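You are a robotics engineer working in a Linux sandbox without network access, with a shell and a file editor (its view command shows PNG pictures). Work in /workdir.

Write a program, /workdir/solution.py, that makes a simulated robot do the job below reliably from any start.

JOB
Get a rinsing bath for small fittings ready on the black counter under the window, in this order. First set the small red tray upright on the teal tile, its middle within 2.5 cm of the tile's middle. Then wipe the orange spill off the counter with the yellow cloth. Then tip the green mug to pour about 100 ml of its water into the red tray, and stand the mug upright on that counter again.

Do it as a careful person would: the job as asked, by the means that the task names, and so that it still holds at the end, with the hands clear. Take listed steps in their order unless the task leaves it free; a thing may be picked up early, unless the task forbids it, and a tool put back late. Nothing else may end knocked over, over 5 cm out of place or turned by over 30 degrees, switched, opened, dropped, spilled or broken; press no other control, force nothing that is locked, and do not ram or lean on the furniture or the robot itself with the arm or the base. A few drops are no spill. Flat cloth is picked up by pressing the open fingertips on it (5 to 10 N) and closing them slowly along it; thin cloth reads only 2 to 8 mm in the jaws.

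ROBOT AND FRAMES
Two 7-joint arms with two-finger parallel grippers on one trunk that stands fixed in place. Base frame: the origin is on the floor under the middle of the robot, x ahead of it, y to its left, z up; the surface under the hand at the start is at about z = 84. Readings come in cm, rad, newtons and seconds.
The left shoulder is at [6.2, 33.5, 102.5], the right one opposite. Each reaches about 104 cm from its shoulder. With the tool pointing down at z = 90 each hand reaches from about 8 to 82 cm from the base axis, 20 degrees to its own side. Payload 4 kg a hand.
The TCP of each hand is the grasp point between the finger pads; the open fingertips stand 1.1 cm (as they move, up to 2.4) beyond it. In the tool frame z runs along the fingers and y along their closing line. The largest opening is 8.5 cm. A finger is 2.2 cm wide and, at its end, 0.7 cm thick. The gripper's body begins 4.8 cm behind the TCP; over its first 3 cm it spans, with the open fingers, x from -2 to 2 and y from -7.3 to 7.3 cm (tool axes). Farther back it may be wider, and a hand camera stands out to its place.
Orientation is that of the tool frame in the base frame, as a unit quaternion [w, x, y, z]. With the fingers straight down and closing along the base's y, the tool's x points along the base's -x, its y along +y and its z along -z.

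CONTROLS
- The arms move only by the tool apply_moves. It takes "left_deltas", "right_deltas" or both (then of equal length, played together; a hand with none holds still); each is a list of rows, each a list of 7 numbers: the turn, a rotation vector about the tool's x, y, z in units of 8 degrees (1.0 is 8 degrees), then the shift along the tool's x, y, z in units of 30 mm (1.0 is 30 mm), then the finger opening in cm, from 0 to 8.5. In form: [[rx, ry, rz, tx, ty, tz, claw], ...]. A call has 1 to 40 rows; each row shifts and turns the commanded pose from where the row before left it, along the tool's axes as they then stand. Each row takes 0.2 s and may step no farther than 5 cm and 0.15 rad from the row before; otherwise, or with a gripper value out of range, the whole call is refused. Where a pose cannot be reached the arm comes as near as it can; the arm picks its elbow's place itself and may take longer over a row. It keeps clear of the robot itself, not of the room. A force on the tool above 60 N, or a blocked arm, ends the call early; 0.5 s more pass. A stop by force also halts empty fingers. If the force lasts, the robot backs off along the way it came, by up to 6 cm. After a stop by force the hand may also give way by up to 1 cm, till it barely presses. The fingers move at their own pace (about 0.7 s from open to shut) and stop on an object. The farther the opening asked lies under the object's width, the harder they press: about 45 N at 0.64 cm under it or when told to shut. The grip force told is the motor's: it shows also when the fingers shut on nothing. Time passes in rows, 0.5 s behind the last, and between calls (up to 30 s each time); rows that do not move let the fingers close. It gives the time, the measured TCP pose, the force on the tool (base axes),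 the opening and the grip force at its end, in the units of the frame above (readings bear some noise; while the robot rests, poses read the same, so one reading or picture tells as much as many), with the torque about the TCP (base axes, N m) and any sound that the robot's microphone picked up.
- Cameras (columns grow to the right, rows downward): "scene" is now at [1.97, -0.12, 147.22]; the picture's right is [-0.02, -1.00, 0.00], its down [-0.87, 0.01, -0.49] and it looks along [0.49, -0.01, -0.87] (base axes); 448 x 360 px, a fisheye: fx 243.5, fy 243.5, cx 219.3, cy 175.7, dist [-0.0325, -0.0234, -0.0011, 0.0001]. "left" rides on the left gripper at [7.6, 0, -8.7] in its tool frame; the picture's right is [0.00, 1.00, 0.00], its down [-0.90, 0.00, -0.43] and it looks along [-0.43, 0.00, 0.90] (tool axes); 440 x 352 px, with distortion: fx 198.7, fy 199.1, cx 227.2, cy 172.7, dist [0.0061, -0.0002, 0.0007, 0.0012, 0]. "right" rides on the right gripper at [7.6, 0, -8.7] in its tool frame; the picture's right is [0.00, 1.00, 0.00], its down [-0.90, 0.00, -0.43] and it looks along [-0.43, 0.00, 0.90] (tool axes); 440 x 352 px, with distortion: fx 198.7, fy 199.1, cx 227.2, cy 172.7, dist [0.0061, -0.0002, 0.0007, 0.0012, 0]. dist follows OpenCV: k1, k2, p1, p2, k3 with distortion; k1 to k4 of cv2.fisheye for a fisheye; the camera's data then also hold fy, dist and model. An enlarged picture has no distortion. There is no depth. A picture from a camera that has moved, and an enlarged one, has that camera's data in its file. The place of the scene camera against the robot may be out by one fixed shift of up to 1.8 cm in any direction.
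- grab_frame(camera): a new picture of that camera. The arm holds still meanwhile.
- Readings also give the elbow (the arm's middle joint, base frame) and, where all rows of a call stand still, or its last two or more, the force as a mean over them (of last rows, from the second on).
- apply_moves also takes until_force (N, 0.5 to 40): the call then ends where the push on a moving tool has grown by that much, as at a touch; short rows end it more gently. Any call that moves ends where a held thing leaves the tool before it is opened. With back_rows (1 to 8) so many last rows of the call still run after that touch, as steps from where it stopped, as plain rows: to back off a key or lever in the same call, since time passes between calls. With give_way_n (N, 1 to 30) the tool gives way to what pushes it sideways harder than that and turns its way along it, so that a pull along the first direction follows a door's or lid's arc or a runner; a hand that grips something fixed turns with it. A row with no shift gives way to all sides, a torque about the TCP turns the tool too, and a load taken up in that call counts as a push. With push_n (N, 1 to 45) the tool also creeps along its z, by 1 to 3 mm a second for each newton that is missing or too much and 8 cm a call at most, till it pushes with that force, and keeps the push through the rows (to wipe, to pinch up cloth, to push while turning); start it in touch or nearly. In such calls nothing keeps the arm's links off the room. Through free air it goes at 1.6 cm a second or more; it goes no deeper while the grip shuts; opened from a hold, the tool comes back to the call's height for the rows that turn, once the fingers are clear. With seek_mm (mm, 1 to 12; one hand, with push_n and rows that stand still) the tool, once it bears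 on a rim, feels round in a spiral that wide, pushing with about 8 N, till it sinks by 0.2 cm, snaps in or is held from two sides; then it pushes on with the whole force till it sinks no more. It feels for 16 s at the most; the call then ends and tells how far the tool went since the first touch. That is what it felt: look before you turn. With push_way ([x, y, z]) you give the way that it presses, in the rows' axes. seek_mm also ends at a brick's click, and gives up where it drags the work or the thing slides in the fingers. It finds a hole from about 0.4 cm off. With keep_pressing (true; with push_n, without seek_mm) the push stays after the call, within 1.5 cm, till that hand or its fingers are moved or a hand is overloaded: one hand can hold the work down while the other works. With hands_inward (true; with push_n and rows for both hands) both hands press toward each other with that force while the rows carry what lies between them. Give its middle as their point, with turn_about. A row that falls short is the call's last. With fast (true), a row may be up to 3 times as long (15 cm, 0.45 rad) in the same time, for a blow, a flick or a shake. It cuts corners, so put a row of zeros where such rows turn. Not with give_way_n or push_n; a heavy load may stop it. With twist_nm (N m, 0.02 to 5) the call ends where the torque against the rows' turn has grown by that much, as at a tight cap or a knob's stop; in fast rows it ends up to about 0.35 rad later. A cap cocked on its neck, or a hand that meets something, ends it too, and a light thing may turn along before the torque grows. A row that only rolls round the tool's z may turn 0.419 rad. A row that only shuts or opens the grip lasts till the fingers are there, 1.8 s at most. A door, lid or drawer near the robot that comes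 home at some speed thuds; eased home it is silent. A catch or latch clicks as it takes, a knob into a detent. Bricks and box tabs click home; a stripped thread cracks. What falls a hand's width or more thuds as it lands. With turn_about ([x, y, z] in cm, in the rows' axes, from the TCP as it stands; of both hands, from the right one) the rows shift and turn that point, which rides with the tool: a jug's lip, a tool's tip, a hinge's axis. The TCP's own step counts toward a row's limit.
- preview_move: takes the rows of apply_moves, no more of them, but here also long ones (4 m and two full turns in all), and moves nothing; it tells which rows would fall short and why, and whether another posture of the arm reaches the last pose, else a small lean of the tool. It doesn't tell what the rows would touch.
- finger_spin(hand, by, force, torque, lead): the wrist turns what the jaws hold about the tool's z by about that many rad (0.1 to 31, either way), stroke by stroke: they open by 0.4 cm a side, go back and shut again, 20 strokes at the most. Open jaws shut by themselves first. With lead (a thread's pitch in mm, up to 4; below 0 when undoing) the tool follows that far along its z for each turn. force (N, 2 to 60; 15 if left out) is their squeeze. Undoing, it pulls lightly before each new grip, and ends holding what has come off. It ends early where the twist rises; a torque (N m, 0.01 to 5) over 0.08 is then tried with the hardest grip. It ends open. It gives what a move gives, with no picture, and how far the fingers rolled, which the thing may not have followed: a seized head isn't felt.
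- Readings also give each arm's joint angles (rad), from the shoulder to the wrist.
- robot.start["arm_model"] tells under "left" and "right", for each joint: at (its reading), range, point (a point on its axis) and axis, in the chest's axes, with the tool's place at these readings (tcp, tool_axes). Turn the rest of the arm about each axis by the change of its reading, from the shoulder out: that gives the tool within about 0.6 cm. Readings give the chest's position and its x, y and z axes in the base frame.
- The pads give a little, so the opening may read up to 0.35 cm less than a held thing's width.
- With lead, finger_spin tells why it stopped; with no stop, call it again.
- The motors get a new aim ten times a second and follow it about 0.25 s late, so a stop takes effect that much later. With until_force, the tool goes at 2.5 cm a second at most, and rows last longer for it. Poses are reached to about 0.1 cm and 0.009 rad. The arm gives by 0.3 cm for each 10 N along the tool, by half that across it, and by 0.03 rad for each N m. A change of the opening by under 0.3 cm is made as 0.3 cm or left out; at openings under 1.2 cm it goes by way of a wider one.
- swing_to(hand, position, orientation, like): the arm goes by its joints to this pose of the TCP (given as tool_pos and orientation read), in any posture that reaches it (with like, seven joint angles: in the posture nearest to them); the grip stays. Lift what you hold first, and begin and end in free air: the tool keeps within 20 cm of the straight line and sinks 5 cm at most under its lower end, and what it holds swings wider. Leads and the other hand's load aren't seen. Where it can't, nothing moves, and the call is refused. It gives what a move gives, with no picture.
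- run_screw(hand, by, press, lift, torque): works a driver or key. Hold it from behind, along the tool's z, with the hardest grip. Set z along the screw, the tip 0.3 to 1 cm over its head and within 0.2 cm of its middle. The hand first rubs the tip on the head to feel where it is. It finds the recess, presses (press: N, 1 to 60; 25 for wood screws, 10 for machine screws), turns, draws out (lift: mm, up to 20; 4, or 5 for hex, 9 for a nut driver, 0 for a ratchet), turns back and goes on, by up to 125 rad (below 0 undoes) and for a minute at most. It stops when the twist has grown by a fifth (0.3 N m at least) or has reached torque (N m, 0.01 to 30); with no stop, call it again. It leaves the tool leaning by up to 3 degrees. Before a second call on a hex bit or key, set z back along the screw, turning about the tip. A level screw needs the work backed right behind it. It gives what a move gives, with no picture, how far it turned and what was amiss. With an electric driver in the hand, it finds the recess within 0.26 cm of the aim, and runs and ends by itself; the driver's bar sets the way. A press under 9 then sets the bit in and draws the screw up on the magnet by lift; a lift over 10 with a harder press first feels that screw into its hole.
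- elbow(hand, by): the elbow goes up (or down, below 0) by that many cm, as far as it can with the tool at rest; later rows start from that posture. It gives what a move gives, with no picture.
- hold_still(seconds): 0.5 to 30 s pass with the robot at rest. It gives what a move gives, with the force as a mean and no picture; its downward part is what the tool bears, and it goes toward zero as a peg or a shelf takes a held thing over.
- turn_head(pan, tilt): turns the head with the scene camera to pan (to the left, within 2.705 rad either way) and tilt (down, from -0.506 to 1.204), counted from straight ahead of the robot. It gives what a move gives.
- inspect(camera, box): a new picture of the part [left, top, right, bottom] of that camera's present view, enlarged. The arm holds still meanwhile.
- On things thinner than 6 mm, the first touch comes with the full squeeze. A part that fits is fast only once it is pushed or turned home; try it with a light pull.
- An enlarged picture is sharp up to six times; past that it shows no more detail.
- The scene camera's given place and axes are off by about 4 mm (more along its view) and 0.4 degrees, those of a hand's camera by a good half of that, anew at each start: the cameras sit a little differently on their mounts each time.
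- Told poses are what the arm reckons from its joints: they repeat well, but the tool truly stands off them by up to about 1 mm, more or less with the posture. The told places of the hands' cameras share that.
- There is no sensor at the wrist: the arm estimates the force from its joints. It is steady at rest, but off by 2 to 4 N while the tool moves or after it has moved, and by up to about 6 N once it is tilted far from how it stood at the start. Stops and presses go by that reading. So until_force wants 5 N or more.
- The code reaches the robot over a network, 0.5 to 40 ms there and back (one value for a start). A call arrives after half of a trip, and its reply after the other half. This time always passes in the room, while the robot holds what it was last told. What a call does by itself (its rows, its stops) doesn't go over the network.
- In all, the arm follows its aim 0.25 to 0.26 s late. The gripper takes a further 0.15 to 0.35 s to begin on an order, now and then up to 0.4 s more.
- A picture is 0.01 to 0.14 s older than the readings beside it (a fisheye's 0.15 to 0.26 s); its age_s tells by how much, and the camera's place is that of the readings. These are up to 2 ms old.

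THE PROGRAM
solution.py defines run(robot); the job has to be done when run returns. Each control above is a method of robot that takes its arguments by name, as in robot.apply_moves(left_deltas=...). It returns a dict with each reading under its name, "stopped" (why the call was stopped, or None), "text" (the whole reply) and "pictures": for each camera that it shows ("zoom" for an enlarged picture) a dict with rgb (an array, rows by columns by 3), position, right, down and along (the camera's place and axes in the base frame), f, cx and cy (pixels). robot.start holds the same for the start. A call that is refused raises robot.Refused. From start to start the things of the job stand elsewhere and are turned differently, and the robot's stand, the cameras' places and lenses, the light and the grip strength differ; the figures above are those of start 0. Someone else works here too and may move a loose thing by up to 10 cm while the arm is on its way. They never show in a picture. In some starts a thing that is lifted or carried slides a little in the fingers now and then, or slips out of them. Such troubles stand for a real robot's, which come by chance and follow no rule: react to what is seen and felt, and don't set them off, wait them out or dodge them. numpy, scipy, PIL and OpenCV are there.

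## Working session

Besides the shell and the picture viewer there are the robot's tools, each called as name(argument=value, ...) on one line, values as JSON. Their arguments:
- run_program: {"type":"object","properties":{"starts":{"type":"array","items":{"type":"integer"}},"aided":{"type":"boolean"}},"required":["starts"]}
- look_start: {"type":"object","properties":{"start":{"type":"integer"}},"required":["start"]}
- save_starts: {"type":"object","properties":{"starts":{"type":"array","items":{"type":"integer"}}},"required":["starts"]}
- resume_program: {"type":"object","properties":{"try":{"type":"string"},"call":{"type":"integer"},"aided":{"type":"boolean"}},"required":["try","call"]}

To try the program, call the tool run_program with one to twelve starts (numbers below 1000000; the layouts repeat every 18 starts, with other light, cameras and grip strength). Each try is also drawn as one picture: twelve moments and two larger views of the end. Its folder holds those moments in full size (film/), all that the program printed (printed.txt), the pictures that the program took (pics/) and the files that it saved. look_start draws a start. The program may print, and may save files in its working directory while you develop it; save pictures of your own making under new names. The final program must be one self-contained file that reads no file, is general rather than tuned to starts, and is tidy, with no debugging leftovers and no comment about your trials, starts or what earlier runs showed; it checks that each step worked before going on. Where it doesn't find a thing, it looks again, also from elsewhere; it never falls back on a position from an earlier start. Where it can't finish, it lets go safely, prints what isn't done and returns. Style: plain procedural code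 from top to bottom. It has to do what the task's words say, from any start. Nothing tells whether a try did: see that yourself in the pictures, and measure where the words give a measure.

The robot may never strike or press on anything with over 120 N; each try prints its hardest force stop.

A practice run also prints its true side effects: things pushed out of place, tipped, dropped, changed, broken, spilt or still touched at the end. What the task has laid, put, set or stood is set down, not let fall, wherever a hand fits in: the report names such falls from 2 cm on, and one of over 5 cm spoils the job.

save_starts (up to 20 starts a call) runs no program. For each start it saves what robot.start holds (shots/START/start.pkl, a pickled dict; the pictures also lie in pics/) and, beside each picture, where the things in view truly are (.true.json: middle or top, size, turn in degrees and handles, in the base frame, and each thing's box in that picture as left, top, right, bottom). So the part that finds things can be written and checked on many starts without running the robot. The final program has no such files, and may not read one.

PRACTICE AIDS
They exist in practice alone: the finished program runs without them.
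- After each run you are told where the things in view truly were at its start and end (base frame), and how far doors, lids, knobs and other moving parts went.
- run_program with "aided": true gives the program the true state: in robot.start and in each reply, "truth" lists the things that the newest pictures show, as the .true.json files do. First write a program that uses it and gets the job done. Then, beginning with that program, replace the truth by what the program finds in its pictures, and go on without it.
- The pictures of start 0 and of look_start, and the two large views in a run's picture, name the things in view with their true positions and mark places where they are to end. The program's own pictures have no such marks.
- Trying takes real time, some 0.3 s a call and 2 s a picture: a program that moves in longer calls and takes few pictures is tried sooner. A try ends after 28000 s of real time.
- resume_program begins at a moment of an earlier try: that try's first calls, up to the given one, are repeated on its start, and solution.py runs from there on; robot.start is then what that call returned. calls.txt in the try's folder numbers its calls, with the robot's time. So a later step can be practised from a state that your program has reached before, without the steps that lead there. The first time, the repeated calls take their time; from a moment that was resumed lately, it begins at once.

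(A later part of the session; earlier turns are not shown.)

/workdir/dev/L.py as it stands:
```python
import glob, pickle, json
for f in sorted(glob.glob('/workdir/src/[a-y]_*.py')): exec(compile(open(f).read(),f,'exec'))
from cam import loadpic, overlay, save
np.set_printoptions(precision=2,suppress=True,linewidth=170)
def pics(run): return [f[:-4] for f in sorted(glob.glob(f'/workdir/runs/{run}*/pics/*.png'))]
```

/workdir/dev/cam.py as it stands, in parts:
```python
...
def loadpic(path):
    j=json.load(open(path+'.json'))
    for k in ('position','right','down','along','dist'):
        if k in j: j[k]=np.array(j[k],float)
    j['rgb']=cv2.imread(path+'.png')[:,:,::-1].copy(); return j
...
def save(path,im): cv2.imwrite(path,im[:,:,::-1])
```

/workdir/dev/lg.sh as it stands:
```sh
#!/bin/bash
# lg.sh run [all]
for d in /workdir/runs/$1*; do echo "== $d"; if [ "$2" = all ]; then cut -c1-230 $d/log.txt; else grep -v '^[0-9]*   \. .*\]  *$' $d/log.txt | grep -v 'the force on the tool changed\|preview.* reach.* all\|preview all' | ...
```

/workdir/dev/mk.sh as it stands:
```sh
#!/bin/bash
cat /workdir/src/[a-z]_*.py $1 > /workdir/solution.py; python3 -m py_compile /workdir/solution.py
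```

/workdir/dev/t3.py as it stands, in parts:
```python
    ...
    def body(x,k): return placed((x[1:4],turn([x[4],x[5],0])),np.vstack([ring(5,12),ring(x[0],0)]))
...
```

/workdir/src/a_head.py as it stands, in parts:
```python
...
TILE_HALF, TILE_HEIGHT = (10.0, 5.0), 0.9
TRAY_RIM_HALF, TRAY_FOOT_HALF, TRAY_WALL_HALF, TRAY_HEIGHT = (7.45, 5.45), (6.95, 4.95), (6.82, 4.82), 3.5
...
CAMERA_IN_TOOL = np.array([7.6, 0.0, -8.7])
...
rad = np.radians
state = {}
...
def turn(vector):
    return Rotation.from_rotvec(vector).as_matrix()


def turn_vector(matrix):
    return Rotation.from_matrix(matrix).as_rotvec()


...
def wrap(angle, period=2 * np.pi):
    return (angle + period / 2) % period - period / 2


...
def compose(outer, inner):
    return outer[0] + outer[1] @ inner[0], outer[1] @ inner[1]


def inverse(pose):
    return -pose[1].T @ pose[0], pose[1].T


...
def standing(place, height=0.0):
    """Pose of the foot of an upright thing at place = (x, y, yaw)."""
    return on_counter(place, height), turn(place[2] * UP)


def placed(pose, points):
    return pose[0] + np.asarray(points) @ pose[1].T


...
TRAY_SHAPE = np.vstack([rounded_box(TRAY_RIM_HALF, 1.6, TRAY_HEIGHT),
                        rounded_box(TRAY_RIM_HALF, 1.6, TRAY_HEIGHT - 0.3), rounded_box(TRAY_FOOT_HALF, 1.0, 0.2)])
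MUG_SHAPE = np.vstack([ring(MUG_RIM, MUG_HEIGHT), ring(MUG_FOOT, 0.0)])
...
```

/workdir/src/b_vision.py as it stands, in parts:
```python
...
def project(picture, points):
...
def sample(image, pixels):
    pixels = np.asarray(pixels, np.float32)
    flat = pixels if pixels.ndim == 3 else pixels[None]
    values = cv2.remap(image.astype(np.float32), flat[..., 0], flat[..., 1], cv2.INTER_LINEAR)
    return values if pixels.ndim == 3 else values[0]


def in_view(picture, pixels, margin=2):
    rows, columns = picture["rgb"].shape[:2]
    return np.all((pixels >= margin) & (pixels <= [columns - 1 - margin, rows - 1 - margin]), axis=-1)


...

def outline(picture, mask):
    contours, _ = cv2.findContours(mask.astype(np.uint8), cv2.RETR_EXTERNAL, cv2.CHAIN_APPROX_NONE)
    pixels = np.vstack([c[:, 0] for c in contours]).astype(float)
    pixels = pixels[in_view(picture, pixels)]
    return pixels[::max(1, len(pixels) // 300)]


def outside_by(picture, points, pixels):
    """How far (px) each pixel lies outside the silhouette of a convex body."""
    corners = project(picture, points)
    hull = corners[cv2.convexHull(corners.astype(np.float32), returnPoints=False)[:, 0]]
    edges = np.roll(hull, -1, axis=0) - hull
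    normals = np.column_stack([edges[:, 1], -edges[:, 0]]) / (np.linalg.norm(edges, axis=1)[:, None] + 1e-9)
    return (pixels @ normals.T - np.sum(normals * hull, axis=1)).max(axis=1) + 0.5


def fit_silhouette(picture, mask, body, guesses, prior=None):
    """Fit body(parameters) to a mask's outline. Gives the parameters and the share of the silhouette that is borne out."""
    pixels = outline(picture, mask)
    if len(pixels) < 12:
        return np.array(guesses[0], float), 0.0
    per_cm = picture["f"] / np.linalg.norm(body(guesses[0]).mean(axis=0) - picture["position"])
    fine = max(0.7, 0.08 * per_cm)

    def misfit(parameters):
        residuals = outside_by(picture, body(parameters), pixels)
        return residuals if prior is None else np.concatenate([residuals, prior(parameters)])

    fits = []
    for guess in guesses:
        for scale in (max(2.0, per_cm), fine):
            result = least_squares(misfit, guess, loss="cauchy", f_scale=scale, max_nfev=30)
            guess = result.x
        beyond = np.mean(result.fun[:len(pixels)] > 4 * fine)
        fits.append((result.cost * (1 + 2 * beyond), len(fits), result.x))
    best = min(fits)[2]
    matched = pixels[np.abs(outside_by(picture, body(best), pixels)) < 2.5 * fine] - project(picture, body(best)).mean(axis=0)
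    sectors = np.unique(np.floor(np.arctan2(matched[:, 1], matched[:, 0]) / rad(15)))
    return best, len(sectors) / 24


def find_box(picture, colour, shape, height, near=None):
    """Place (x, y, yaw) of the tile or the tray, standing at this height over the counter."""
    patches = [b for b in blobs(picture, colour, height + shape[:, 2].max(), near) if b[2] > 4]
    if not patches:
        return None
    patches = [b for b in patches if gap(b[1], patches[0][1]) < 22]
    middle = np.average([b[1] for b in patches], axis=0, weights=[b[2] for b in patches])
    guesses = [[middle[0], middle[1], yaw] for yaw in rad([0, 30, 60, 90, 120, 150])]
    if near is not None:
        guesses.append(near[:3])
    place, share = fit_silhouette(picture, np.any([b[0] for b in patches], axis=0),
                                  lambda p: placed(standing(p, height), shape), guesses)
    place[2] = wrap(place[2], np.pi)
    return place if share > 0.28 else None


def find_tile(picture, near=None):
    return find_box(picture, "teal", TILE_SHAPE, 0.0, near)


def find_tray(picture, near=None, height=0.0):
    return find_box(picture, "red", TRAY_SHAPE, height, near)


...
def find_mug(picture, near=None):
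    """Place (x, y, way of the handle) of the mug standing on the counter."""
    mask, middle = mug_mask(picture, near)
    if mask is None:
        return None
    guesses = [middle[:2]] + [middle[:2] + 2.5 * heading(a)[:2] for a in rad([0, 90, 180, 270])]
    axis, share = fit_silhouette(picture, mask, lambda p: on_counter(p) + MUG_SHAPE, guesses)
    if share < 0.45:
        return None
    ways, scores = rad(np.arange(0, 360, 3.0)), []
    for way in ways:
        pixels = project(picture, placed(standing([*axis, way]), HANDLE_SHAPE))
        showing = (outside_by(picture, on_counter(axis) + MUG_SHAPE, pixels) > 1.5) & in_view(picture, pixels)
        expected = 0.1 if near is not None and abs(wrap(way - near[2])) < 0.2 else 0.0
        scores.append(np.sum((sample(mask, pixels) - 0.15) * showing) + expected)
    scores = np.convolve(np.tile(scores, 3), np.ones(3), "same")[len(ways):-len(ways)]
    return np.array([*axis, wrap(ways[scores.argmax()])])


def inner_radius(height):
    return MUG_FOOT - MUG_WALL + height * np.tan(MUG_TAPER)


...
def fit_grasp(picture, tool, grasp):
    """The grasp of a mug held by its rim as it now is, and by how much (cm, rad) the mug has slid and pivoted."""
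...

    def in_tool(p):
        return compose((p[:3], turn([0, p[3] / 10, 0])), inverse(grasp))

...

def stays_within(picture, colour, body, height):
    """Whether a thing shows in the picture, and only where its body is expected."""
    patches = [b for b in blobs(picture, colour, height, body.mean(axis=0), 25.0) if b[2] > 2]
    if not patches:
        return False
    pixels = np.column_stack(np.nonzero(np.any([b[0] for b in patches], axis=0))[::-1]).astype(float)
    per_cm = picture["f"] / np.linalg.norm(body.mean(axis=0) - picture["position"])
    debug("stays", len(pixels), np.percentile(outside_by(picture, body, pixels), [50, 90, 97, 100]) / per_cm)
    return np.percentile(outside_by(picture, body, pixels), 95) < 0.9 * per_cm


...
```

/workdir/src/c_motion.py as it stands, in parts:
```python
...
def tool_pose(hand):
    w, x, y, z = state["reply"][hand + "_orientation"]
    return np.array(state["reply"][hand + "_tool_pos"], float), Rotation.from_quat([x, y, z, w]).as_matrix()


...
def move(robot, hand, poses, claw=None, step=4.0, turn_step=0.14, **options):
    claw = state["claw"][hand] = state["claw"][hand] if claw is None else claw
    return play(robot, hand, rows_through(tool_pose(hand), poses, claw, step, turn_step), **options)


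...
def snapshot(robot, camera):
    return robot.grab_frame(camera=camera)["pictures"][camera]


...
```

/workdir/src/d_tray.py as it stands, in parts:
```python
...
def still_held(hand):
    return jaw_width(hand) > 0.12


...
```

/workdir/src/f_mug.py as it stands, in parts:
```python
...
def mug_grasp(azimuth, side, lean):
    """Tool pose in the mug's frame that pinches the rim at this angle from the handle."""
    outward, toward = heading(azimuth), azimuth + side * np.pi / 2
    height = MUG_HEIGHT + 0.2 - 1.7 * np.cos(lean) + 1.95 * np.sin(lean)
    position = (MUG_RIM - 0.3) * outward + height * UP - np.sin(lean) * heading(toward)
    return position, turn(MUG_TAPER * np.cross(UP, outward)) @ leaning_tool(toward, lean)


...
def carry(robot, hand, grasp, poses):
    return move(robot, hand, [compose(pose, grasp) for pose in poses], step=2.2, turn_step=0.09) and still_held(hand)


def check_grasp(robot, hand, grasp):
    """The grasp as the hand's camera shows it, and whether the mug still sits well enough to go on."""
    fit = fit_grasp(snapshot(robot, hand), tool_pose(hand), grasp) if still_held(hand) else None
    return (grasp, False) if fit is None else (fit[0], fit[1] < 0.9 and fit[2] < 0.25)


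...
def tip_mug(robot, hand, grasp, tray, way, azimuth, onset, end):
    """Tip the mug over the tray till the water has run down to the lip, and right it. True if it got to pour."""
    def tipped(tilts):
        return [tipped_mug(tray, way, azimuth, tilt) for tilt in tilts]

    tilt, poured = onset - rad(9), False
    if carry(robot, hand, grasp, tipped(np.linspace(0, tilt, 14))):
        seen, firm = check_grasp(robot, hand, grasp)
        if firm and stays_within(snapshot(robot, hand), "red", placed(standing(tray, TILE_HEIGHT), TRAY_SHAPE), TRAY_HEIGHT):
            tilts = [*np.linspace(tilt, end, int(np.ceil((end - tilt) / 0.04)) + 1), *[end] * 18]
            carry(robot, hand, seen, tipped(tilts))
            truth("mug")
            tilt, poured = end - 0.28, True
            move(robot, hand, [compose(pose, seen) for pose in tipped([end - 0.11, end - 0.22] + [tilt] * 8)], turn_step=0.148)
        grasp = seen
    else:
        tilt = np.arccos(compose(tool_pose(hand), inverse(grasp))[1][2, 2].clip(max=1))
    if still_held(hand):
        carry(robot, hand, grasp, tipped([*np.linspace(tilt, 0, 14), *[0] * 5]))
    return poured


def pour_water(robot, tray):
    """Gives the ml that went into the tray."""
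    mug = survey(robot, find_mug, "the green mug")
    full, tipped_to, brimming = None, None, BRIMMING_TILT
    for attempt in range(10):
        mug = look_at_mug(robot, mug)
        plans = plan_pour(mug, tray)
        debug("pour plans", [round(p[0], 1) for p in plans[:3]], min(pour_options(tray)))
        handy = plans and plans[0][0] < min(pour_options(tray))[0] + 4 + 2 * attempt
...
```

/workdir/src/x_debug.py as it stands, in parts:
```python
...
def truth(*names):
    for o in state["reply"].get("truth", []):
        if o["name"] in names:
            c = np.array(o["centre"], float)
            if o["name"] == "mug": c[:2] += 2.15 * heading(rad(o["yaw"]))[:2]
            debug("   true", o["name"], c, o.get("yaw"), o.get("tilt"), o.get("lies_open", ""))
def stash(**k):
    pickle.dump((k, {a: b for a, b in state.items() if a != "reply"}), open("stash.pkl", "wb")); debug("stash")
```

```bash
cd /workdir; python3 - <<'E'
s=open('/workdir/src/f_mug.py').read()
i=s.index('    tilt, poured = onset'); j=s.index('def pour_water(')
s=s[:i]+'''    grasp, firm = check_grasp(robot, hand, grasp)
    if not firm:
        return False
    short = onset - rad(9)
    ready = carry(robot, hand, grasp, tipped(np.linspace(0, short, 14))) and stays_within(
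        snapshot(robot, hand), "red", placed(standing(tray, TILE_HEIGHT), TRAY_SHAPE), TRAY_HEIGHT)
    if ready:
        carry(robot, hand, grasp, tipped([*np.linspace(short, end, int(np.ceil((end - short) / 0.04)) + 1), *[end] * 18]))
        truth("mug")
    if still_held(hand):
        tilt = np.arccos(compose(tool_pose(hand), inverse(grasp))[1][2, 2].clip(max=1))
        back = np.clip([tilt - 0.11, tilt - 0.22, *[tilt - 0.28] * 8], 0, None)
        move(robot, hand, [compose(pose, grasp) for pose in tipped(back)], turn_step=0.148)
        carry(robot, hand, grasp, tipped([*np.linspace(back[-1], 0, 14), *[0] * 5]))
    return ready


'''+s[j:]
open('/workdir/src/f_mug.py','w').write(s)
E
dev/mk.sh
```

```text
(no output)
```

run_program(starts=[3,6,0], aided=true)

```text
start 3: the program ran to its end; ended at 247 s after 167 calls; force stops 0; side effects: none; picture: runs/012_start3/film.png
truly, at the start (base frame, cm): tag tray middle [75.6, -34.4, 85.7], turned -90.0 degrees; wall tile middle [34.9, -31.8, 84.4], turned 136.0 degrees; polishing cloth middle [50.1, 39.9, 84.1], its own corners [[36.8, 53.5, 84.1], [36.4, 27.5, 84.1], [62.7, 26.7, 84.1], [63.1, 52.8, 84.1]], 100% lying open; mug middle [68.5, 1.5, 90.0], turned 50.0 degrees; window counter top [53.0, -10.0, 84.0], turned -90.0 degrees
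truly, at the end (base frame, cm): tag tray middle [35.1, -31.9, 86.6], turned -90.0 degrees; wall tile middle [34.9, -31.8, 84.4], turned 136.0 degrees; polishing cloth middle [50.1, 39.6, 84.7], its own corners [[34.5, 47.7, 84.1], [41.7, 33.8, 84.0], [60.5, 29.2, 84.1], [60.7, 50.3, 84.1]], 61% lying open; mug middle [71.5, -1.5, 90.0], turned 25.0 degrees; window counter top [53.0, -10.0, 84.0], turned -90.0 degrees; counter cloth middle [50.1, -60.1, 84.1], its own corners [[36.8, -46.5, 84.1], [36.4, -72.5, 84.1], [62.7, -73.3, 84.1], [63.0, -47.2, 84.1]], 100% lying open
truly, parts that move: third window base cupboard door turns from 0 (shut) to 92 (open) degrees: 0 at the start, 0 to 0 on the way, 0 at the end
poured 94.13380875546174

start 6: the program ran to its end; ended at 261 s after 177 calls; force stops 0; side effects: none; picture: runs/012_start6/film.png
truly, at the start (base frame, cm): tag tray middle [84.6, -25.8, 85.7], turned -90.0 degrees; wall tile middle [41.8, -37.4, 84.4], turned -119.0 degrees; polishing cloth middle [60.1, 29.9, 84.1], its own corners [[46.8, 43.5, 84.1], [46.4, 17.5, 84.1], [72.7, 16.7, 84.1], [73.1, 42.8, 84.1]], 100% lying open; mug middle [51.1, -10.2, 90.0], turned 61.0 degrees; window counter top [63.0, -20.0, 84.0], turned -90.0 degrees
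truly, at the end (base frame, cm): tag tray middle [42.0, -37.2, 86.6], turned -120.0 degrees; wall tile middle [41.8, -37.4, 84.4], turned -119.0 degrees; polishing cloth middle [59.1, 29.3, 84.5], its own corners [[42.9, 36.4, 84.1], [49.4, 23.9, 84.0], [72.6, 22.0, 84.1], [68.5, 42.5, 84.1]], 74% lying open; mug middle [61.4, -17.4, 90.0], turned 26.0 degrees; window counter top [63.0, -20.0, 84.0], turned -90.0 degrees; counter cloth middle [60.1, -70.2, 84.1], its own corners [[46.8, -56.5, 84.1], [46.4, -82.5, 84.1], [72.7, -83.3, 84.1], [73.0, -57.2, 84.1]], 100% lying open
poured 107.95703653596678

start 0: the program ran to its end; ended at 259 s after 178 calls; force stops 0; side effects: none; picture: runs/012_start0/film.png
truly, at the start (base frame, cm): tag tray middle [71.0, -39.8, 85.7], turned -90.0 degrees; wall tile middle [55.0, -20.1, 84.4], turned 170.0 degrees; polishing cloth middle [70.1, 24.8, 84.1], its own corners [[56.8, 38.5, 84.1], [56.4, 12.5, 84.1], [82.7, 11.7, 84.1], [83.1, 37.8, 84.1]], 100% lying open; mug middle [97.2, -0.2, 90.0], turned -40.0 degrees; window counter top [73.0, -25.0, 84.0], turned -90.0 degrees
truly, at the end (base frame, cm): tag tray middle [55.0, -20.4, 86.6], turned -60.0 degrees; wall tile middle [55.0, -20.1, 84.4], turned 170.0 degrees; polishing cloth middle [68.2, 21.7, 84.5], its own corners [[55.3, 34.1, 84.1], [63.3, 14.1, 84.0], [73.4, 7.7, 84.1], [81.3, 31.7, 84.1]], 80% lying open; mug middle [97.2, -0.2, 90.0], turned -40.0 degrees; window counter top [73.0, -25.0, 84.0], turned -90.0 degrees
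truly, parts that move: third window base cupboard door turns from 0 (shut) to 92 (open) degrees: 0 at the start, 0 to 0 on the way, 0 at the end
FAILED
```

```bash
cd /workdir; dev/lg.sh 012 | grep -v "true wall\|true tag"
```

```text
== /workdir/runs/012_start0
18 wall (-0.009999999999999731, 104.0)
24 tray [ 71.01 -39.93  -1.57] tile [ 54.98 -20.38  -0.18]
24 tray plan right [-6.82 -0.17  3.45] [ 0.    0.17 -0.98] 300.00 89.95
26 hover sees [ 71.02 -39.98  -1.56] [ 71.01 -39.93  -1.57]
43 tray [ 55.02 -20.53  -1.06] tile [ 54.84 -20.29  -0.18]
59 spill [60.17 -0.17 84.  ] 63.00 cloth [70.49 25.01 84.  ] 668.75 plans 324
59 wipe plan left [-4.38 -6.48  0.  ] [ 0.88 -0.45  0.16] [ 0.14 -0.07 -0.99]
106 cloth back [-1.96 -2.13  0.  ] 508.00
106    true polishing cloth [68.2 21.7 84.5] None None 0.80
108 stains None
116 tray [ 55.06 -20.53  -1.06] tile [ 54.87 -20.26  -0.18]
126 mug [98.74 -1.75  2.46]
126    true mug [98.85 -1.58 90.  ] -40.00 0 
126 pour plans [] (0.12285648963700695, 'right', 2.080156436882328, 1, 0.0)
133 shift plan right [-2.4   4.12 12.78] 54.08 [ 63.  -45.    2.9] [1.5, 1.5, 1.5, 1.5, 1.5, 1.5, 1.5, 1.5, 1.5, 1.5, 1.5, 1.5, 1.5, 1.5, 1.5, 1.5, 1.5, 1.5, 2.4, 3.1, 3.5, 3.4, 2.9, 2.1, 1.5, 1.5, 1.5, 1.5, 1.5, 1.5]
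139 hover sees [98.76 -1.77  0.79] [98.74 -1.75  2.46]
141 mug [98.68 -1.72  2.41]
141    true mug [98.85 -1.58 90.  ] -40.00 0 
141 pour plans [] (0.12285648963700695, 'right', 2.080156436882328, 1, 0.0)
147 shift plan right [-3.08  3.64 12.78] 54.08 [ 63.   -45.     2.84] [1.5, 1.5, 1.5, 1.5, 1.5, 1.5, 1.5, 1.5, 1.5, 1.5, 1.5, 1.5, 1.5, 1.5, 1.5, 1.5, 1.5, 1.5, 2.4, 3.1, 3.5, 3.4, 2.9, 2.2, 1.5, 1.5, 1.5, 1.5, 1.5, 1.5]
152 hover sees [98.75 -1.79  1.26] [98.68 -1.72  2.41]
154 mug [98.71 -1.72  2.41]
154    true mug [98.85 -1.58 90.  ] -40.00 0 
154 pour plans [] (0.12285648963700695, 'right', 2.080156436882328, 1, 0.0)
160 shift plan right [-3.08  3.64 12.78] 54.08 [ 63.   -45.     2.84] [1.5, 1.5, 1.5, 1.5, 1.5, 1.5, 1.5, 1.5, 1.5, 1.5, 1.5, 1.5, 1.5, 1.5, 1.5, 1.5, 1.5, 1.5, 2.4, 3.1, 3.5, 3.4, 2.9, 2.2, 1.5, 1.5, 1.5, 1.5, 1.5, 1.5]
165 hover sees [98.8  -1.75  1.31] [98.71 -1.72  2.41]
166 mug [98.72 -1.73  2.41]
166    true mug [98.85 -1.58 90.  ] -40.00 0 
166 pour plans [] (0.12285648963700695, 'right', 2.080156436882328, 1, 0.0)
172 shift plan right [-3.08  3.64 12.78] 54.08 [ 63.   -45.     2.84] [1.5, 1.5, 1.5, 1.5, 1.5, 1.5, 1.5, 1.5, 1.5, 1.5, 1.5, 1.5, 1.5, 1.5, 1.5, 1.5, 1.5, 1.5, 2.4, 3.1, 3.5, 3.4, 2.9, 2.2, 1.5, 1.5, 1.5, 1.5, 1.5, 1.5]
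178 hover sees [98.78 -1.82  1.41] [98.72 -1.73  2.41]
180 mug [98.71 -1.71  2.41]
180    true mug [98.85 -1.58 90.  ] -40.00 0 
180 pour plans [] (0.12285648963700695, 'right', 2.080156436882328, 1, 0.0)
185 shift plan right [-3.08  3.64 12.78] 54.08 [ 63.   -45.     2.84] [1.5, 1.5, 1.5, 1.5, 1.5, 1.5, 1.5, 1.5, 1.5, 1.5, 1.5, 1.5, 1.5, 1.5, 1.5, 1.5, 1.5, 1.5, 2.4, 3.1, 3.5, 3.4, 2.9, 2.2, 1.5, 1.5, 1.5, 1.5, 1.5, 1.5]
191 hover sees [98.88 -1.78  0.89] [98.71 -1.71  2.41]
192 mug [98.69 -1.74  2.41]
192    true mug [98.85 -1.58 90.  ] -40.00 0 
192 pour plans [] (0.12285648963700695, 'right', 2.080156436882328, 1, 0.0)
198 shift plan right [-3.08  3.64 12.78] 54.08 [ 63.   -45.     2.84] [1.5, 1.5, 1.5, 1.5, 1.5, 1.5, 1.5, 1.5, 1.5, 1.5, 1.5, 1.5, 1.5, 1.5, 1.5, 1.5, 1.5, 1.5, 2.4, 3.1, 3.5, 3.4, 2.9, 2.1, 1.5, 1.5, 1.5, 1.5, 1.5, 1.5]
204 hover sees [98.8  -1.79  0.79] [98.69 -1.74  2.41]
206 mug [98.68 -1.73  2.41]
206    true mug [98.85 -1.58 90.  ] -40.00 0 
206 pour plans [] (0.12285648963700695, 'right', 2.080156436882328, 1, 0.0)
212 shift plan right [-3.08  3.64 12.78] 54.08 [ 63.   -45.     2.84] [1.5, 1.5, 1.5, 1.5, 1.5, 1.5, 1.5, 1.5, 1.5, 1.5, 1.5, 1.5, 1.5, 1.5, 1.5, 1.5, 1.5, 1.5, 2.4, 3.1, 3.5, 3.4, 2.9, 2.2, 1.5, 1.5, 1.5, 1.5, 1.5, 1.5]
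218 hover sees [98.79 -1.81  0.89] [98.68 -1.73  2.41]
220 mug [98.7  -1.74  2.41]
220    true mug [98.85 -1.58 90.  ] -40.00 0 
220 pour plans [] (0.12285648963700695, 'right', 2.080156436882328, 1, 0.0)
225 shift plan right [-3.08  3.64 12.78] 54.08 [ 63.   -45.     2.84] [1.5, 1.5, 1.5, 1.5, 1.5, 1.5, 1.5, 1.5, 1.5, 1.5, 1.5, 1.5, 1.5, 1.5, 1.5, 1.5, 1.5, 1.5, 2.4, 3.1, 3.5, 3.4, 2.9, 2.2, 1.5, 1.5, 1.5, 1.5, 1.5, 1.5]
232 hover sees [98.79 -1.78  0.79] [98.7  -1.74  2.41]
233 mug [98.7  -1.76  2.41]
233    true mug [98.85 -1.58 90.  ] -40.00 0 
233 pour plans [] (0.12285648963700695, 'right', 2.080156436882328, 1, 0.0)
238 shift plan right [-3.08  3.64 12.78] 54.08 [ 63.   -45.     2.84] [1.5, 1.5, 1.5, 1.5, 1.5, 1.5, 1.5, 1.5, 1.5, 1.5, 1.5, 1.5, 1.5, 1.5, 1.5, 1.5, 1.5, 1.5, 2.4, 3.1, 3.5, 3.4, 2.9, 2.1, 1.5, 1.5, 1.5, 1.5, 1.5, 1.5]
245 hover sees [98.79 -1.79  0.79] [98.7  -1.76  2.41]
247 mug [98.7  -1.7   2.41]
247    true mug [98.85 -1.58 90.  ] -40.00 0 
247 pour plans [] (0.12285648963700695, 'right', 2.080156436882328, 1, 0.0)
252 shift plan right [-3.08  3.64 12.78] 54.08 [ 63.   -45.     2.84] [1.5, 1.5, 1.5, 1.5, 1.5, 1.5, 1.5, 1.5, 1.5, 1.5, 1.5, 1.5, 1.5, 1.5, 1.5, 1.5, 1.5, 1.5, 2.4, 3.1, 3.5, 3.4, 2.9, 2.2, 1.5, 1.5, 1.5, 1.5, 1.5, 1.5]
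259 hover sees [98.77 -1.79  1.31] [98.7  -1.7   2.41]
259 Traceback (most recent call last):
  File "solution.py", line 1276, in run
    print("poured", pour_water(robot, tray))
                    ~~~~~~~~~~^^^^^^^^^^^^^
  File "solution.py", line 1104, in pour_water
    raise RuntimeError("the tray hasn't got its 100 ml")
RuntimeError: the tray hasn't got its 100 ml

== /workdir/runs/012_start3
18 wall (2.7755575615628914e-16, 84.5)
24 tray [ 75.56 -34.35   1.56] tile [ 35.16 -31.89  -0.79]
27 tray plan right [0.   4.82 3.45] [ 0.  0. -1.] 15.00 89.95
32 hover sees [ 75.52 -34.48   1.56] [ 75.56 -34.35   1.56]
39   . right [53.24, -30.56, 89.96] F [2.8, -2.6, 2.1] w 0.00 23.40 q [-0.3, 0.6, -0.6, 1.6, 0.4, 1.0, 0.6] STOP stopped in row 12 (right hand): the held thing left the tool; the commanded pose is now the measured one 
49 tray [ 64.21 -33.94   1.18] tile [ 35.18 -31.95  -0.79]
49 tray plan right [-6.82  0.    3.45] [-0. -0. -1.] 90.00 89.95
52 hover sees [ 64.08 -33.73   1.19] [ 64.21 -33.94   1.18]
59   . right [48.76, -39.63, 90.06] F [0.8, -1.8, 0.3] w 0.00 23.90 q [-0.5, 0.5, -0.5, 1.8, 0.3, 0.9, -0.3] STOP stopped in row 9 (right hand): the held thing left the tool; the commanded pose is now the measured one 
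69 tray [ 55.17 -33.51   1.24] tile [ 35.14 -31.88  -0.79]
69 tray plan right [-6.82  0.    3.45] [-0. -0. -1.] 90.00 89.95
73 hover sees [ 55.1  -33.49   1.24] [ 55.17 -33.51   1.24]
88 tray [ 35.22 -31.95   1.56] tile [ 34.83 -32.13  -0.76]
104 spill [40.33 15.09 84.  ] 61.75 cloth [50.63 39.99 84.  ] 659.25 plans 327
104 wipe plan left [-2.51 -3.51  0.  ] [ 0.94 -0.33  0.  ] [ 0. -0. -1.]
151 cloth back [0.28 1.4  0.  ] 384.75
151    true polishing cloth [50.1 39.6 84.7] None None 0.61
153 stains None
161 tray [ 35.26 -31.92   1.56] tile [ 34.9  -32.12  -0.76]
168 mug [70.11  3.22 -2.25]
168    true mug [69.88  3.15 90.  ] 50.00 0 
168 pour plans [1.1, 1.1, 1.2] (0.14603056431359399, 'right', 4.697702840781088, -1, 0.0)
169 gauge [-0.09 -0.01 -0.08] 1.00
169 water 3.90 72 72 [ 0.01 -0.02]
169 WATER 178.65 178.65 0.00 None
174 pour plan right [89.16 50.   20.3 ]
179 hover sees [70.    3.06 -2.3 ] [70.11  3.22 -2.25]
190 grasp fit [-0.06 -0.09  0.18  0.28] 0.79
194 stays 5427 [-2.43 -0.54 -0.25 -0.04]
201    true mug [ 35.69 -36.72  95.9 ] 13.00 75 
208 grasp fit [-0.51 -2.01  2.15 -1.11] 0.75
233 mug [73.55 -0.39 -2.67]
233    true mug [73.45 -0.59 90.  ] 25.00 0 
233 pour plans [1.4, 1.4, 1.6] (0.14603056431359399, 'right', 4.697702840781088, -1, 0.0)
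242 gauge [-0.21 -0.19  0.2 ] 1.00
242 water 2.15 71 72 [0.03 0.02]
242 WATER 178.65 84.52 94.13 76.51
== /workdir/runs/012_start6
18 wall (2.7755575615628914e-16, 93.5)
24 tray [ 84.75 -25.56  -1.57] tile [ 41.97 -37.19   1.07]
26 mug [52.12 -8.13 -2.09]
26    true mug [52.14 -8.32 90.  ] 61.00 0 
29 tray plan right [-6.82 -0.47  3.45] [ 0.    0.47 -0.88] 240.00 89.95
33 hover sees [ 84.62 -25.5   -1.56] [ 84.75 -25.56  -1.57]
39   . right [79.97, -20.03, 90.0] F [-1.3, 2.7, 0.0] w 0.00 27.40 q [0.1, 0.9, -0.3, 1.1, 0.5, 0.7, -0.6] STOP stopped in row 5 (right hand): the held thing left the tool; the commanded pose is now the measured one 
50 tray [ 84.55 -25.46  -1.55] tile [ 41.93 -37.21   1.07]
53 mug [52.08 -8.11 -2.09]
53    true mug [52.14 -8.32 90.  ] 61.00 0 
53 tray plan right [-6.82 -0.47  3.45] [ 0.    0.47 -0.88] 240.00 89.95
57 hover sees [ 84.61 -25.38  -1.55] [ 84.55 -25.46  -1.55]
76 tray [ 42.2  -37.01   1.06] tile [ 41.96 -37.27   1.07]
98 mug [52.11 -8.19 -2.09]
98    true mug [52.14 -8.32 90.  ] 61.00 0 
106 spill [50.25  5.17 84.  ] 68.00 cloth [60.61 30.28 84.  ] 660.75 plans 0
110 shift plan right [-1.44 -4.48 10.86] 10.61 [ 60.   -21.    -2.97] [3.1, 1.5, 1.5, 1.5, 1.5, 1.5, 1.5, 1.5, 1.5]
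114 hover sees [52.07 -8.23 -1.99] [52.11 -8.19 -2.09]
124    true mug [ 60.44 -21.08  91.5 ] 6.00 4 
124 grasp fit [-1.14  3.17  3.37 -2.49] 0.75
143 mug [ 63.18 -16.47  -2.67]
143    true mug [ 63.1  -16.69  90.  ] 28.00 0 
150 spill [50.25  5.17 84.  ] 68.00 cloth [60.54 30.05 84.  ] 660.00 plans 344
150 wipe plan left [-4.57 -5.63  0.  ] [ 1.   -0.06  0.  ] [ 0. -0. -1.]
191 cloth back [-1.13  0.98  0.  ] 460.00
191    true polishing cloth [59.1 29.3 84.5] None None 0.74
193 stains None
200 tray [ 42.21 -36.97   1.06] tile [ 41.91 -37.2    1.07]
207 mug [ 63.15 -16.51  -2.67]
207    true mug [ 63.1  -16.69  90.  ] 28.00 0 
207 pour plans [0.4, 0.4, 0.5] (0.13216342118005436, 'right', 4.201053759746761, -1, 0.0)
209 gauge [-0.03 -0.01 -0.11] 1.00
209 water 5.01 72 72 [-0.02  0.02]
209 WATER 240.79 240.79 0.00 None
213 pour plan right [ 240.7  -100.      3.58]
217 hover sees [ 63.18 -16.59  -2.78] [ 63.15 -16.51  -2.67]
227 grasp fit [-0.1  -0.07  0.54  0.05] 0.79
230 stays 6274 [-2.58 -0.59 -0.26 -0.01]
237    true mug [ 44.88 -32.44  94.4 ] -23.00 70 
244 grasp fit [-0.14 -0.1   0.53  0.02] 0.83
255 mug [ 63.37 -16.28  -2.67]
255    true mug [ 63.33 -16.46  90.  ] 26.00 0 
255 pour plans [0.4, 0.4, 0.6] (0.13216342118005436, 'right', 4.201053759746761, -1, 0.0)
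256 gauge [-0.04 -0.01 -0.12] 1.00
256 water 3.06 69 70 [-0.03  0.03]
256 WATER 240.79 132.83 107.96 70.00
```

View /workdir/runs/012_start6/film.png

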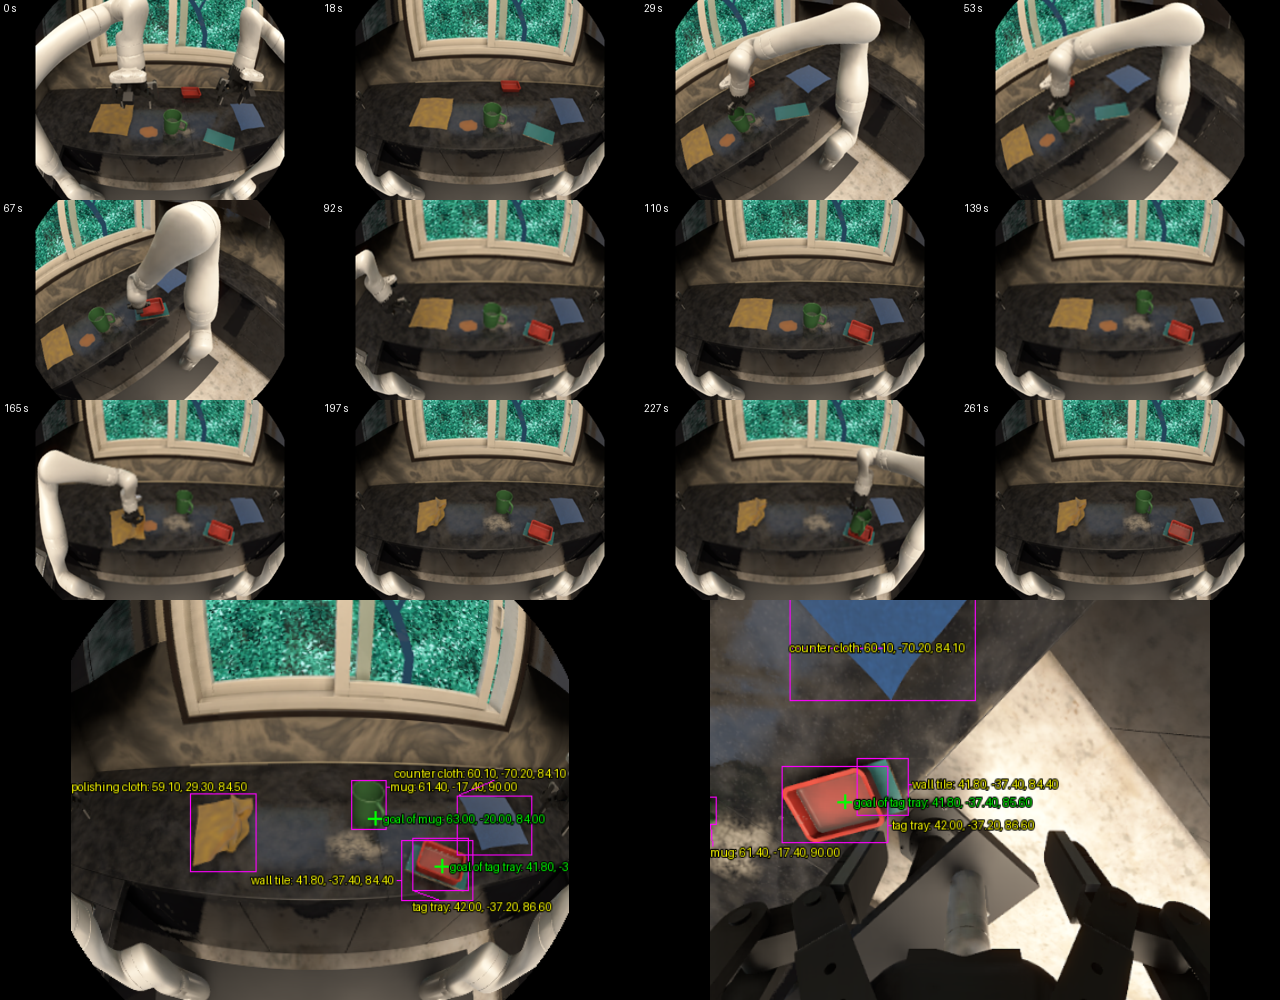

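```bash
cd /workdir; cat > dev/at.py <<'E'
# at.py run:camera:time ... -> sheet of the pictures nearest to those robot times
import sys,glob,json
from PIL import Image, ImageDraw
def find(run,cam,t):
    d=sorted(glob.glob('/workdir/runs/'+run+'*'))[-1]
    calls=[l.split() for l in open(d+'/calls.txt') if l[0].isdigit()]
    times=[float(c[1]) for c in calls if c[3] in('grab_frame','inspect')]
    fs=[f for f in sorted(glob.glob(d+'/pics/*.png')) if not f.split('/')[-1].startswith('000')]
    assert len(fs)==len(times),(len(fs),len(times))
    return min([(abs(tt-t),-i,f) for i,(tt,f) in enumerate(zip(times,fs)) if f.endswith(cam+'.png')])[2]
if __name__=='__main__':
    a=sys.argv[1:]; W=Image.new('RGB',(448*min(3,len(a)),360*((len(a)+2)//3)))
    for k,x in enumerate(a):
        r,c,t=x.split(':'); f=find(r,c,float(t)); print(f)
        im=Image.open(f).convert('RGB'); im.thumbnail((448,360)); ImageDraw.Draw(im).text((3,3),x,fill=(255,255,0)); W.paste(im,(448*(k%3),360*(k//3)))
    W.save('/workdir/viz/t.png')
E
python3 dev/at.py 012_start0:right:139 012_start3:right:208 012_start6:right:124 012_start3:left:153 012_start6:left:193 012_start0:left:108; dev/lg.sh 012_start3 all | sed -n '8,32p' | cut -c1-120
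```

```text
/workdir/runs/012_start0/pics/104_right.png
/workdir/runs/012_start3/pics/171_right.png
/workdir/runs/012_start6/pics/108_right.png
/workdir/runs/012_start3/pics/131_left.png
/workdir/runs/012_start6/pics/151_left.png
/workdir/runs/012_start0/pics/079_left.png
24    true tag tray [ 75.6 -34.4  85.7] -90.00 0 
24    true wall tile [ 34.9 -31.8  84.4] 136.00 0 
27 tray plan right [0.   4.82 3.45] [ 0.  0. -1.] 15.00 89.95
32   . right [70.81, -34.19, 92.44] F [-0.4, -0.2, -0.4] w 3.21 0.00 q [-0.2, 1.0, -0.7, 0.8, 0.5, 1.5, 1.3]  
32 hover sees [ 75.52 -34.48   1.56] [ 75.56 -34.35   1.56]
35   . right [70.67, -34.46, 87.37] F [0.3, -0.3, 2.3] w 3.21 0.10 q [-0.2, 1.0, -0.6, 0.9, 0.6, 1.4, 1.3]  
37   . right [70.68, -34.45, 87.39] F [0.0, -0.2, 1.8] w 0.41 25.90 q [-0.2, 1.0, -0.6, 0.9, 0.6, 1.4, 1.3]  
39   . right [53.24, -30.56, 89.96] F [2.8, -2.6, 2.1] w 0.00 23.40 q [-0.3, 0.6, -0.6, 1.6, 0.4, 1.0, 0.6] STOP stopped
41   . right [53.22, -30.57, 89.99] F [1.1, 0.4, 1.4] w 3.21 0.00 q [-0.3, 0.6, -0.6, 1.6, 0.4, 1.0, 0.6]  
42   . right [53.27, -30.54, 94.97] F [1.0, -1.6, -0.8] w 3.21 0.10 q [-0.3, 0.6, -0.6, 1.5, 0.3, 1.2, 0.6]  
43   . right [53.21, -30.57, 103.02] F [0.8, -1.2, -0.3] w 3.21 0.00 q [-0.3, 0.5, -0.6, 1.4, 0.3, 1.4, 0.7]  
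45   . right [32.31, -32.02, 104.61] F [-1.2, -1.3, -1.2] w 8.53 0.00 q [-0.7, -0.3, -0.4, 2.1, -0.2, 1.1, 0.4]  
48   . right [51.23, -33.37, 103.87] F [-0.8, -1.2, -0.6] w 8.53 0.00 q [-0.6, 0.1, -0.6, 1.9, 0.1, 0.7, -0.1]  
49   . right [58.15, -33.77, 103.89] F [1.0, -1.3, 0.8] w 8.53 0.10 q [-0.5, 0.3, -0.6, 1.7, 0.3, 0.8, -0.2]  
49 tray [ 64.21 -33.94   1.18] tile [ 35.18 -31.95  -0.79]
49    true tag tray [ 64.  -33.7  85.7] -111.00 0 
49    true wall tile [ 34.9 -31.8  84.4] 136.00 0 
49 tray plan right [-6.82  0.    3.45] [-0. -0. -1.] 90.00 89.95
52   . right [61.6, -40.32, 92.44] F [0.2, -0.7, -0.3] w 3.21 0.10 q [-0.4, 0.7, -0.4, 1.2, 0.3, 1.2, -0.5]  
52 hover sees [ 64.08 -33.73   1.19] [ 64.21 -33.94   1.18]
55   . right [61.56, -40.12, 87.49] F [0.2, -2.3, 0.1] w 3.21 0.00 q [-0.3, 0.8, -0.4, 1.3, 0.3, 1.1, -0.5]  
57   . right [61.56, -40.12, 87.48] F [-0.1, -1.8, 0.0] w 0.41 25.10 q [-0.3, 0.8, -0.4, 1.3, 0.3, 1.1, -0.5]  
59   . right [48.76, -39.63, 90.06] F [0.8, -1.8, 0.3] w 0.00 23.90 q [-0.5, 0.5, -0.5, 1.8, 0.3, 0.9, -0.3] STOP stoppe
61   . right [48.74, -39.64, 90.05] F [-0.5, -1.8, 1.2] w 3.21 0.00 q [-0.5, 0.5, -0.5, 1.8, 0.3, 0.9, -0.3]  
63   . right [48.73, -39.58, 94.98] F [-0.3, -2.0, 0.2] w 3.21 0.00 q [-0.5, 0.4, -0.5, 1.7, 0.3, 1.1, -0.3]  
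```

View /workdir/viz/t.png

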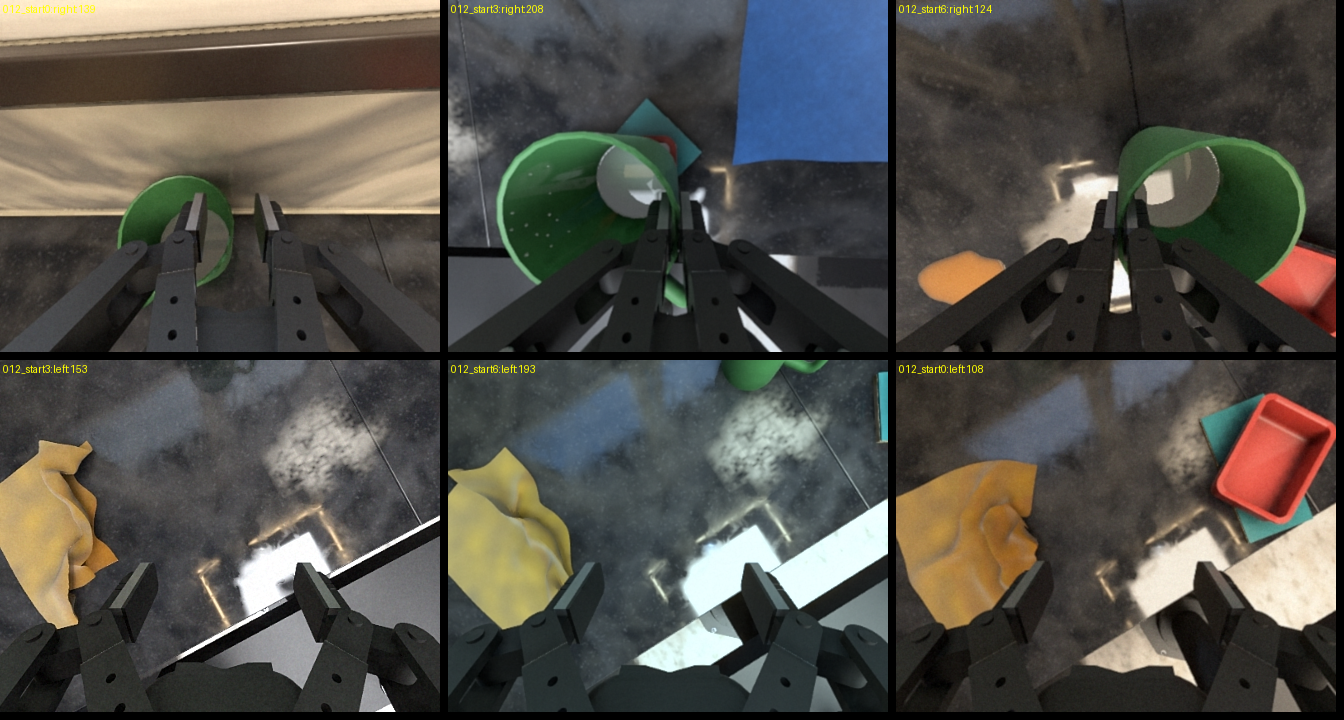

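```bash
cd /workdir; cat > dev/ed.py <<'E'
def sub(f, a, b):
    f='/workdir/src/'+f; s=open(f).read(); assert s.count(a)==1, (f,s.count(a),a); open(f,'w').write(s.replace(a,b))
def cut(f, a, b, new):
    f='/workdir/src/'+f; s=open(f).read(); i=s.index(a); j=s.index(b,i+1) if b else len(s); open(f,'w').write(s[:i]+new+s[j:])
E
cd dev; python3 - <<'E'
from ed import *
B='b_vision.py'
cut(B,'def outline(','def outside_by(','''def outline(picture, mask, convex):
    """Pixels along the edge of a mask; if convex, without the notches that other things cut into it."""
    contours, _ = cv2.findContours(mask.astype(np.uint8), cv2.RETR_EXTERNAL, cv2.CHAIN_APPROX_NONE)
    pixels = np.vstack([c[:, 0] for c in contours]).astype(float)
    if convex and len(pixels) >= 12:
        pixels = pixels[outside_hull(pixels, pixels) > -max(2.0, 0.02 * np.ptp(pixels, axis=0).max())]
    pixels = pixels[in_view(picture, pixels)]
    return pixels[::max(1, len(pixels) // 300)]


def outside_hull(corners, pixels):
    hull = corners[cv2.convexHull(corners.astype(np.float32), returnPoints=False)[:, 0]]
    edges = np.roll(hull, -1, axis=0) - hull
    normals = np.column_stack([edges[:, 1], -edges[:, 0]]) / (np.linalg.norm(edges, axis=1)[:, None] + 1e-9)
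    return (pixels @ normals.T - np.sum(normals * hull, axis=1)).max(axis=1)


''')
cut(B,'def outside_by(','def fit_silhouette(','''def outside_by(picture, points, pixels):
    """How far (px) each pixel lies outside the silhouette of a convex body."""
    return outside_hull(project(picture, points), pixels) + 0.5


''')
sub(B,'guesses, prior=None):','guesses, convex=False):')
sub(B,'pixels = outline(picture, mask)','pixels = outline(picture, mask, convex)')
sub(B,'''        residuals = outside_by(picture, body(parameters), pixels)
        return residuals if prior is None else np.concatenate([residuals, prior(parameters)])
''','''        return outside_by(picture, body(parameters), pixels)
''')
sub(B,'result.fun[:len(pixels)] > 4','result.fun > 4')
sub(B,'shape), guesses)','shape), guesses, convex=True)')
cut(B,'''        expected = 0.1 if near''','def inner_radius','''        scores.append(np.sum((sample(mask, pixels) - 0.15) * showing))
    scores = np.convolve(np.tile(scores, 3), np.ones(3) / 3, "same")[len(ways):-len(ways)]
    hidden = near is not None and scores.max() < 2.5
    return np.array([*axis, near[2] if hidden else wrap(ways[scores.argmax()])])


''')
cut(B,'    def in_tool(p):','def stays_within','''    def slid(p):
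        across, along, pivot = np.tanh(p) * [1.5, 3.0, 0.5]
        return np.array([across, 0.0, along]), turn([0.0, pivot, 0.0])

    p, share = fit_silhouette(picture, mask, lambda p: placed(compose(compose(tool, slid(p)), inverse(grasp)), MUG_SHAPE),
                              [[0, 0, 0], [0, 0, -0.4], [0, 0, 0.4], [0, 0.5, 0]], convex=True)
    debug("grasp fit", np.tanh(p) * [1.5, 3.0, 0.5], share)
    shift, pivot = slid(p)
    return (compose(grasp, inverse(slid(p))), np.linalg.norm(shift), np.linalg.norm(turn_vector(pivot))) if share > 0.25 else None


''')
E
cat > t1.py <<'E'
from L import *
from at import find
K,S=pickle.load(open('/workdir/runs/009_start8/stash.pkl','rb')); state.update(S)
def debug(*a): print(*a)
def toolof(p):
    R=np.column_stack([p['right'],p['down'],p['along']])@np.linalg.inv(np.column_stack([[0,1,0],[-0.9026,0,-0.4305],[-0.4305,0,0.9026]]))
    u,_,v=np.linalg.svd(R); R=u@v
    return (p['position']-R@CAMERA_IN_TOOL,R)
T=[(f,K['grasp']) for f in pics('010')[1:]+pics('009')[23:27] if 'zoom' not in f]
T+=[(find('012_start3','right',t)[:-4],mug_grasp(rad(50),-1,rad(20))) for t in (190,194,208)]
T+=[(find('012_start6','right',124)[:-4],mug_grasp(rad(250),1,rad(10)))]
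T+=[(find('012_start6','right',t)[:-4],mug_grasp(rad(-100),-1,0)) for t in (227,230,244)]
for f,g in T:
    p=loadpic(f); print(f[-24:],end=' '); fit_grasp(p,toolof(p),g)
for run,ts in (('012_start0',(42,115)),('012_start3',(88,161)),('012_start6',(76,200))):
    for t in ts:
        p=loadpic(find(run,'right',t)[:-4]); print(run,find_tile(p),find_tray(p,None,0.9))
state['wall']=(0,104)
print(find_mug(loadpic(find('012_start0','right',139)[:-4]),np.array([98.7,-1.7,2.46])))
E
python3 t1.py; grep "true tag\|true wall" ../runs/012*/log.txt | awk '$1 ~ /:(43|116|88|161|76|200)$/'
```

```text
10_start8/pics/073_right 10_start8/pics/079_right 10_start8/pics/084_right 10_start8/pics/091_right 10_start8/pics/096_right 10_start8/pics/102_right 09_start8/pics/064_right 09_start8/pics/075_right 12_start3/pics/163_right 12_start3/pics/166_right 12_start3/pics/171_right 12_start6/pics/108_right 12_start6/pics/183_right 12_start6/pics/185_right 12_start6/pics/190_right 012_start0 [ 54.85 -20.29  -0.18] [ 55.02 -20.52  -1.06]
012_start0 [ 54.89 -20.27  -0.18] [ 55.06 -20.53  -1.06]
012_start3 [ 34.84 -32.16  -0.76] [ 35.22 -31.99   1.56]
012_start3 [ 34.92 -32.14  -0.76] [ 35.26 -31.92   1.56]
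012_start6 [ 41.98 -37.26   1.07] [ 42.2  -37.02   1.06]
012_start6 [ 41.93 -37.22   1.07] [ 42.21 -36.97   1.06]
[98.76 -1.77  2.46]
../runs/012_start0/log.txt:43    true tag tray [ 55.  -20.4  86.6] -60.00 0 
../runs/012_start0/log.txt:43    true wall tile [ 55.  -20.1  84.4] 170.00 0 
../runs/012_start0/log.txt:116    true tag tray [ 55.  -20.4  86.6] -60.00 0 
../runs/012_start0/log.txt:116    true wall tile [ 55.  -20.1  84.4] 170.00 0 
../runs/012_start3/log.txt:88    true tag tray [ 35.1 -31.9  86.6] -90.00 0 
../runs/012_start3/log.txt:88    true wall tile [ 34.9 -31.8  84.4] 136.00 0 
../runs/012_start3/log.txt:161    true tag tray [ 35.1 -31.9  86.6] -90.00 0 
../runs/012_start3/log.txt:161    true wall tile [ 34.9 -31.8  84.4] 136.00 0 
../runs/012_start6/log.txt:76    true tag tray [ 42.  -37.2  86.6] -120.00 0 
../runs/012_start6/log.txt:76    true wall tile [ 41.8 -37.4  84.4] -119.00 0 
../runs/012_start6/log.txt:200    true tag tray [ 42.  -37.2  86.6] -120.00 0 
../runs/012_start6/log.txt:200    true wall tile [ 41.8 -37.4  84.4] -119.00 0 
```

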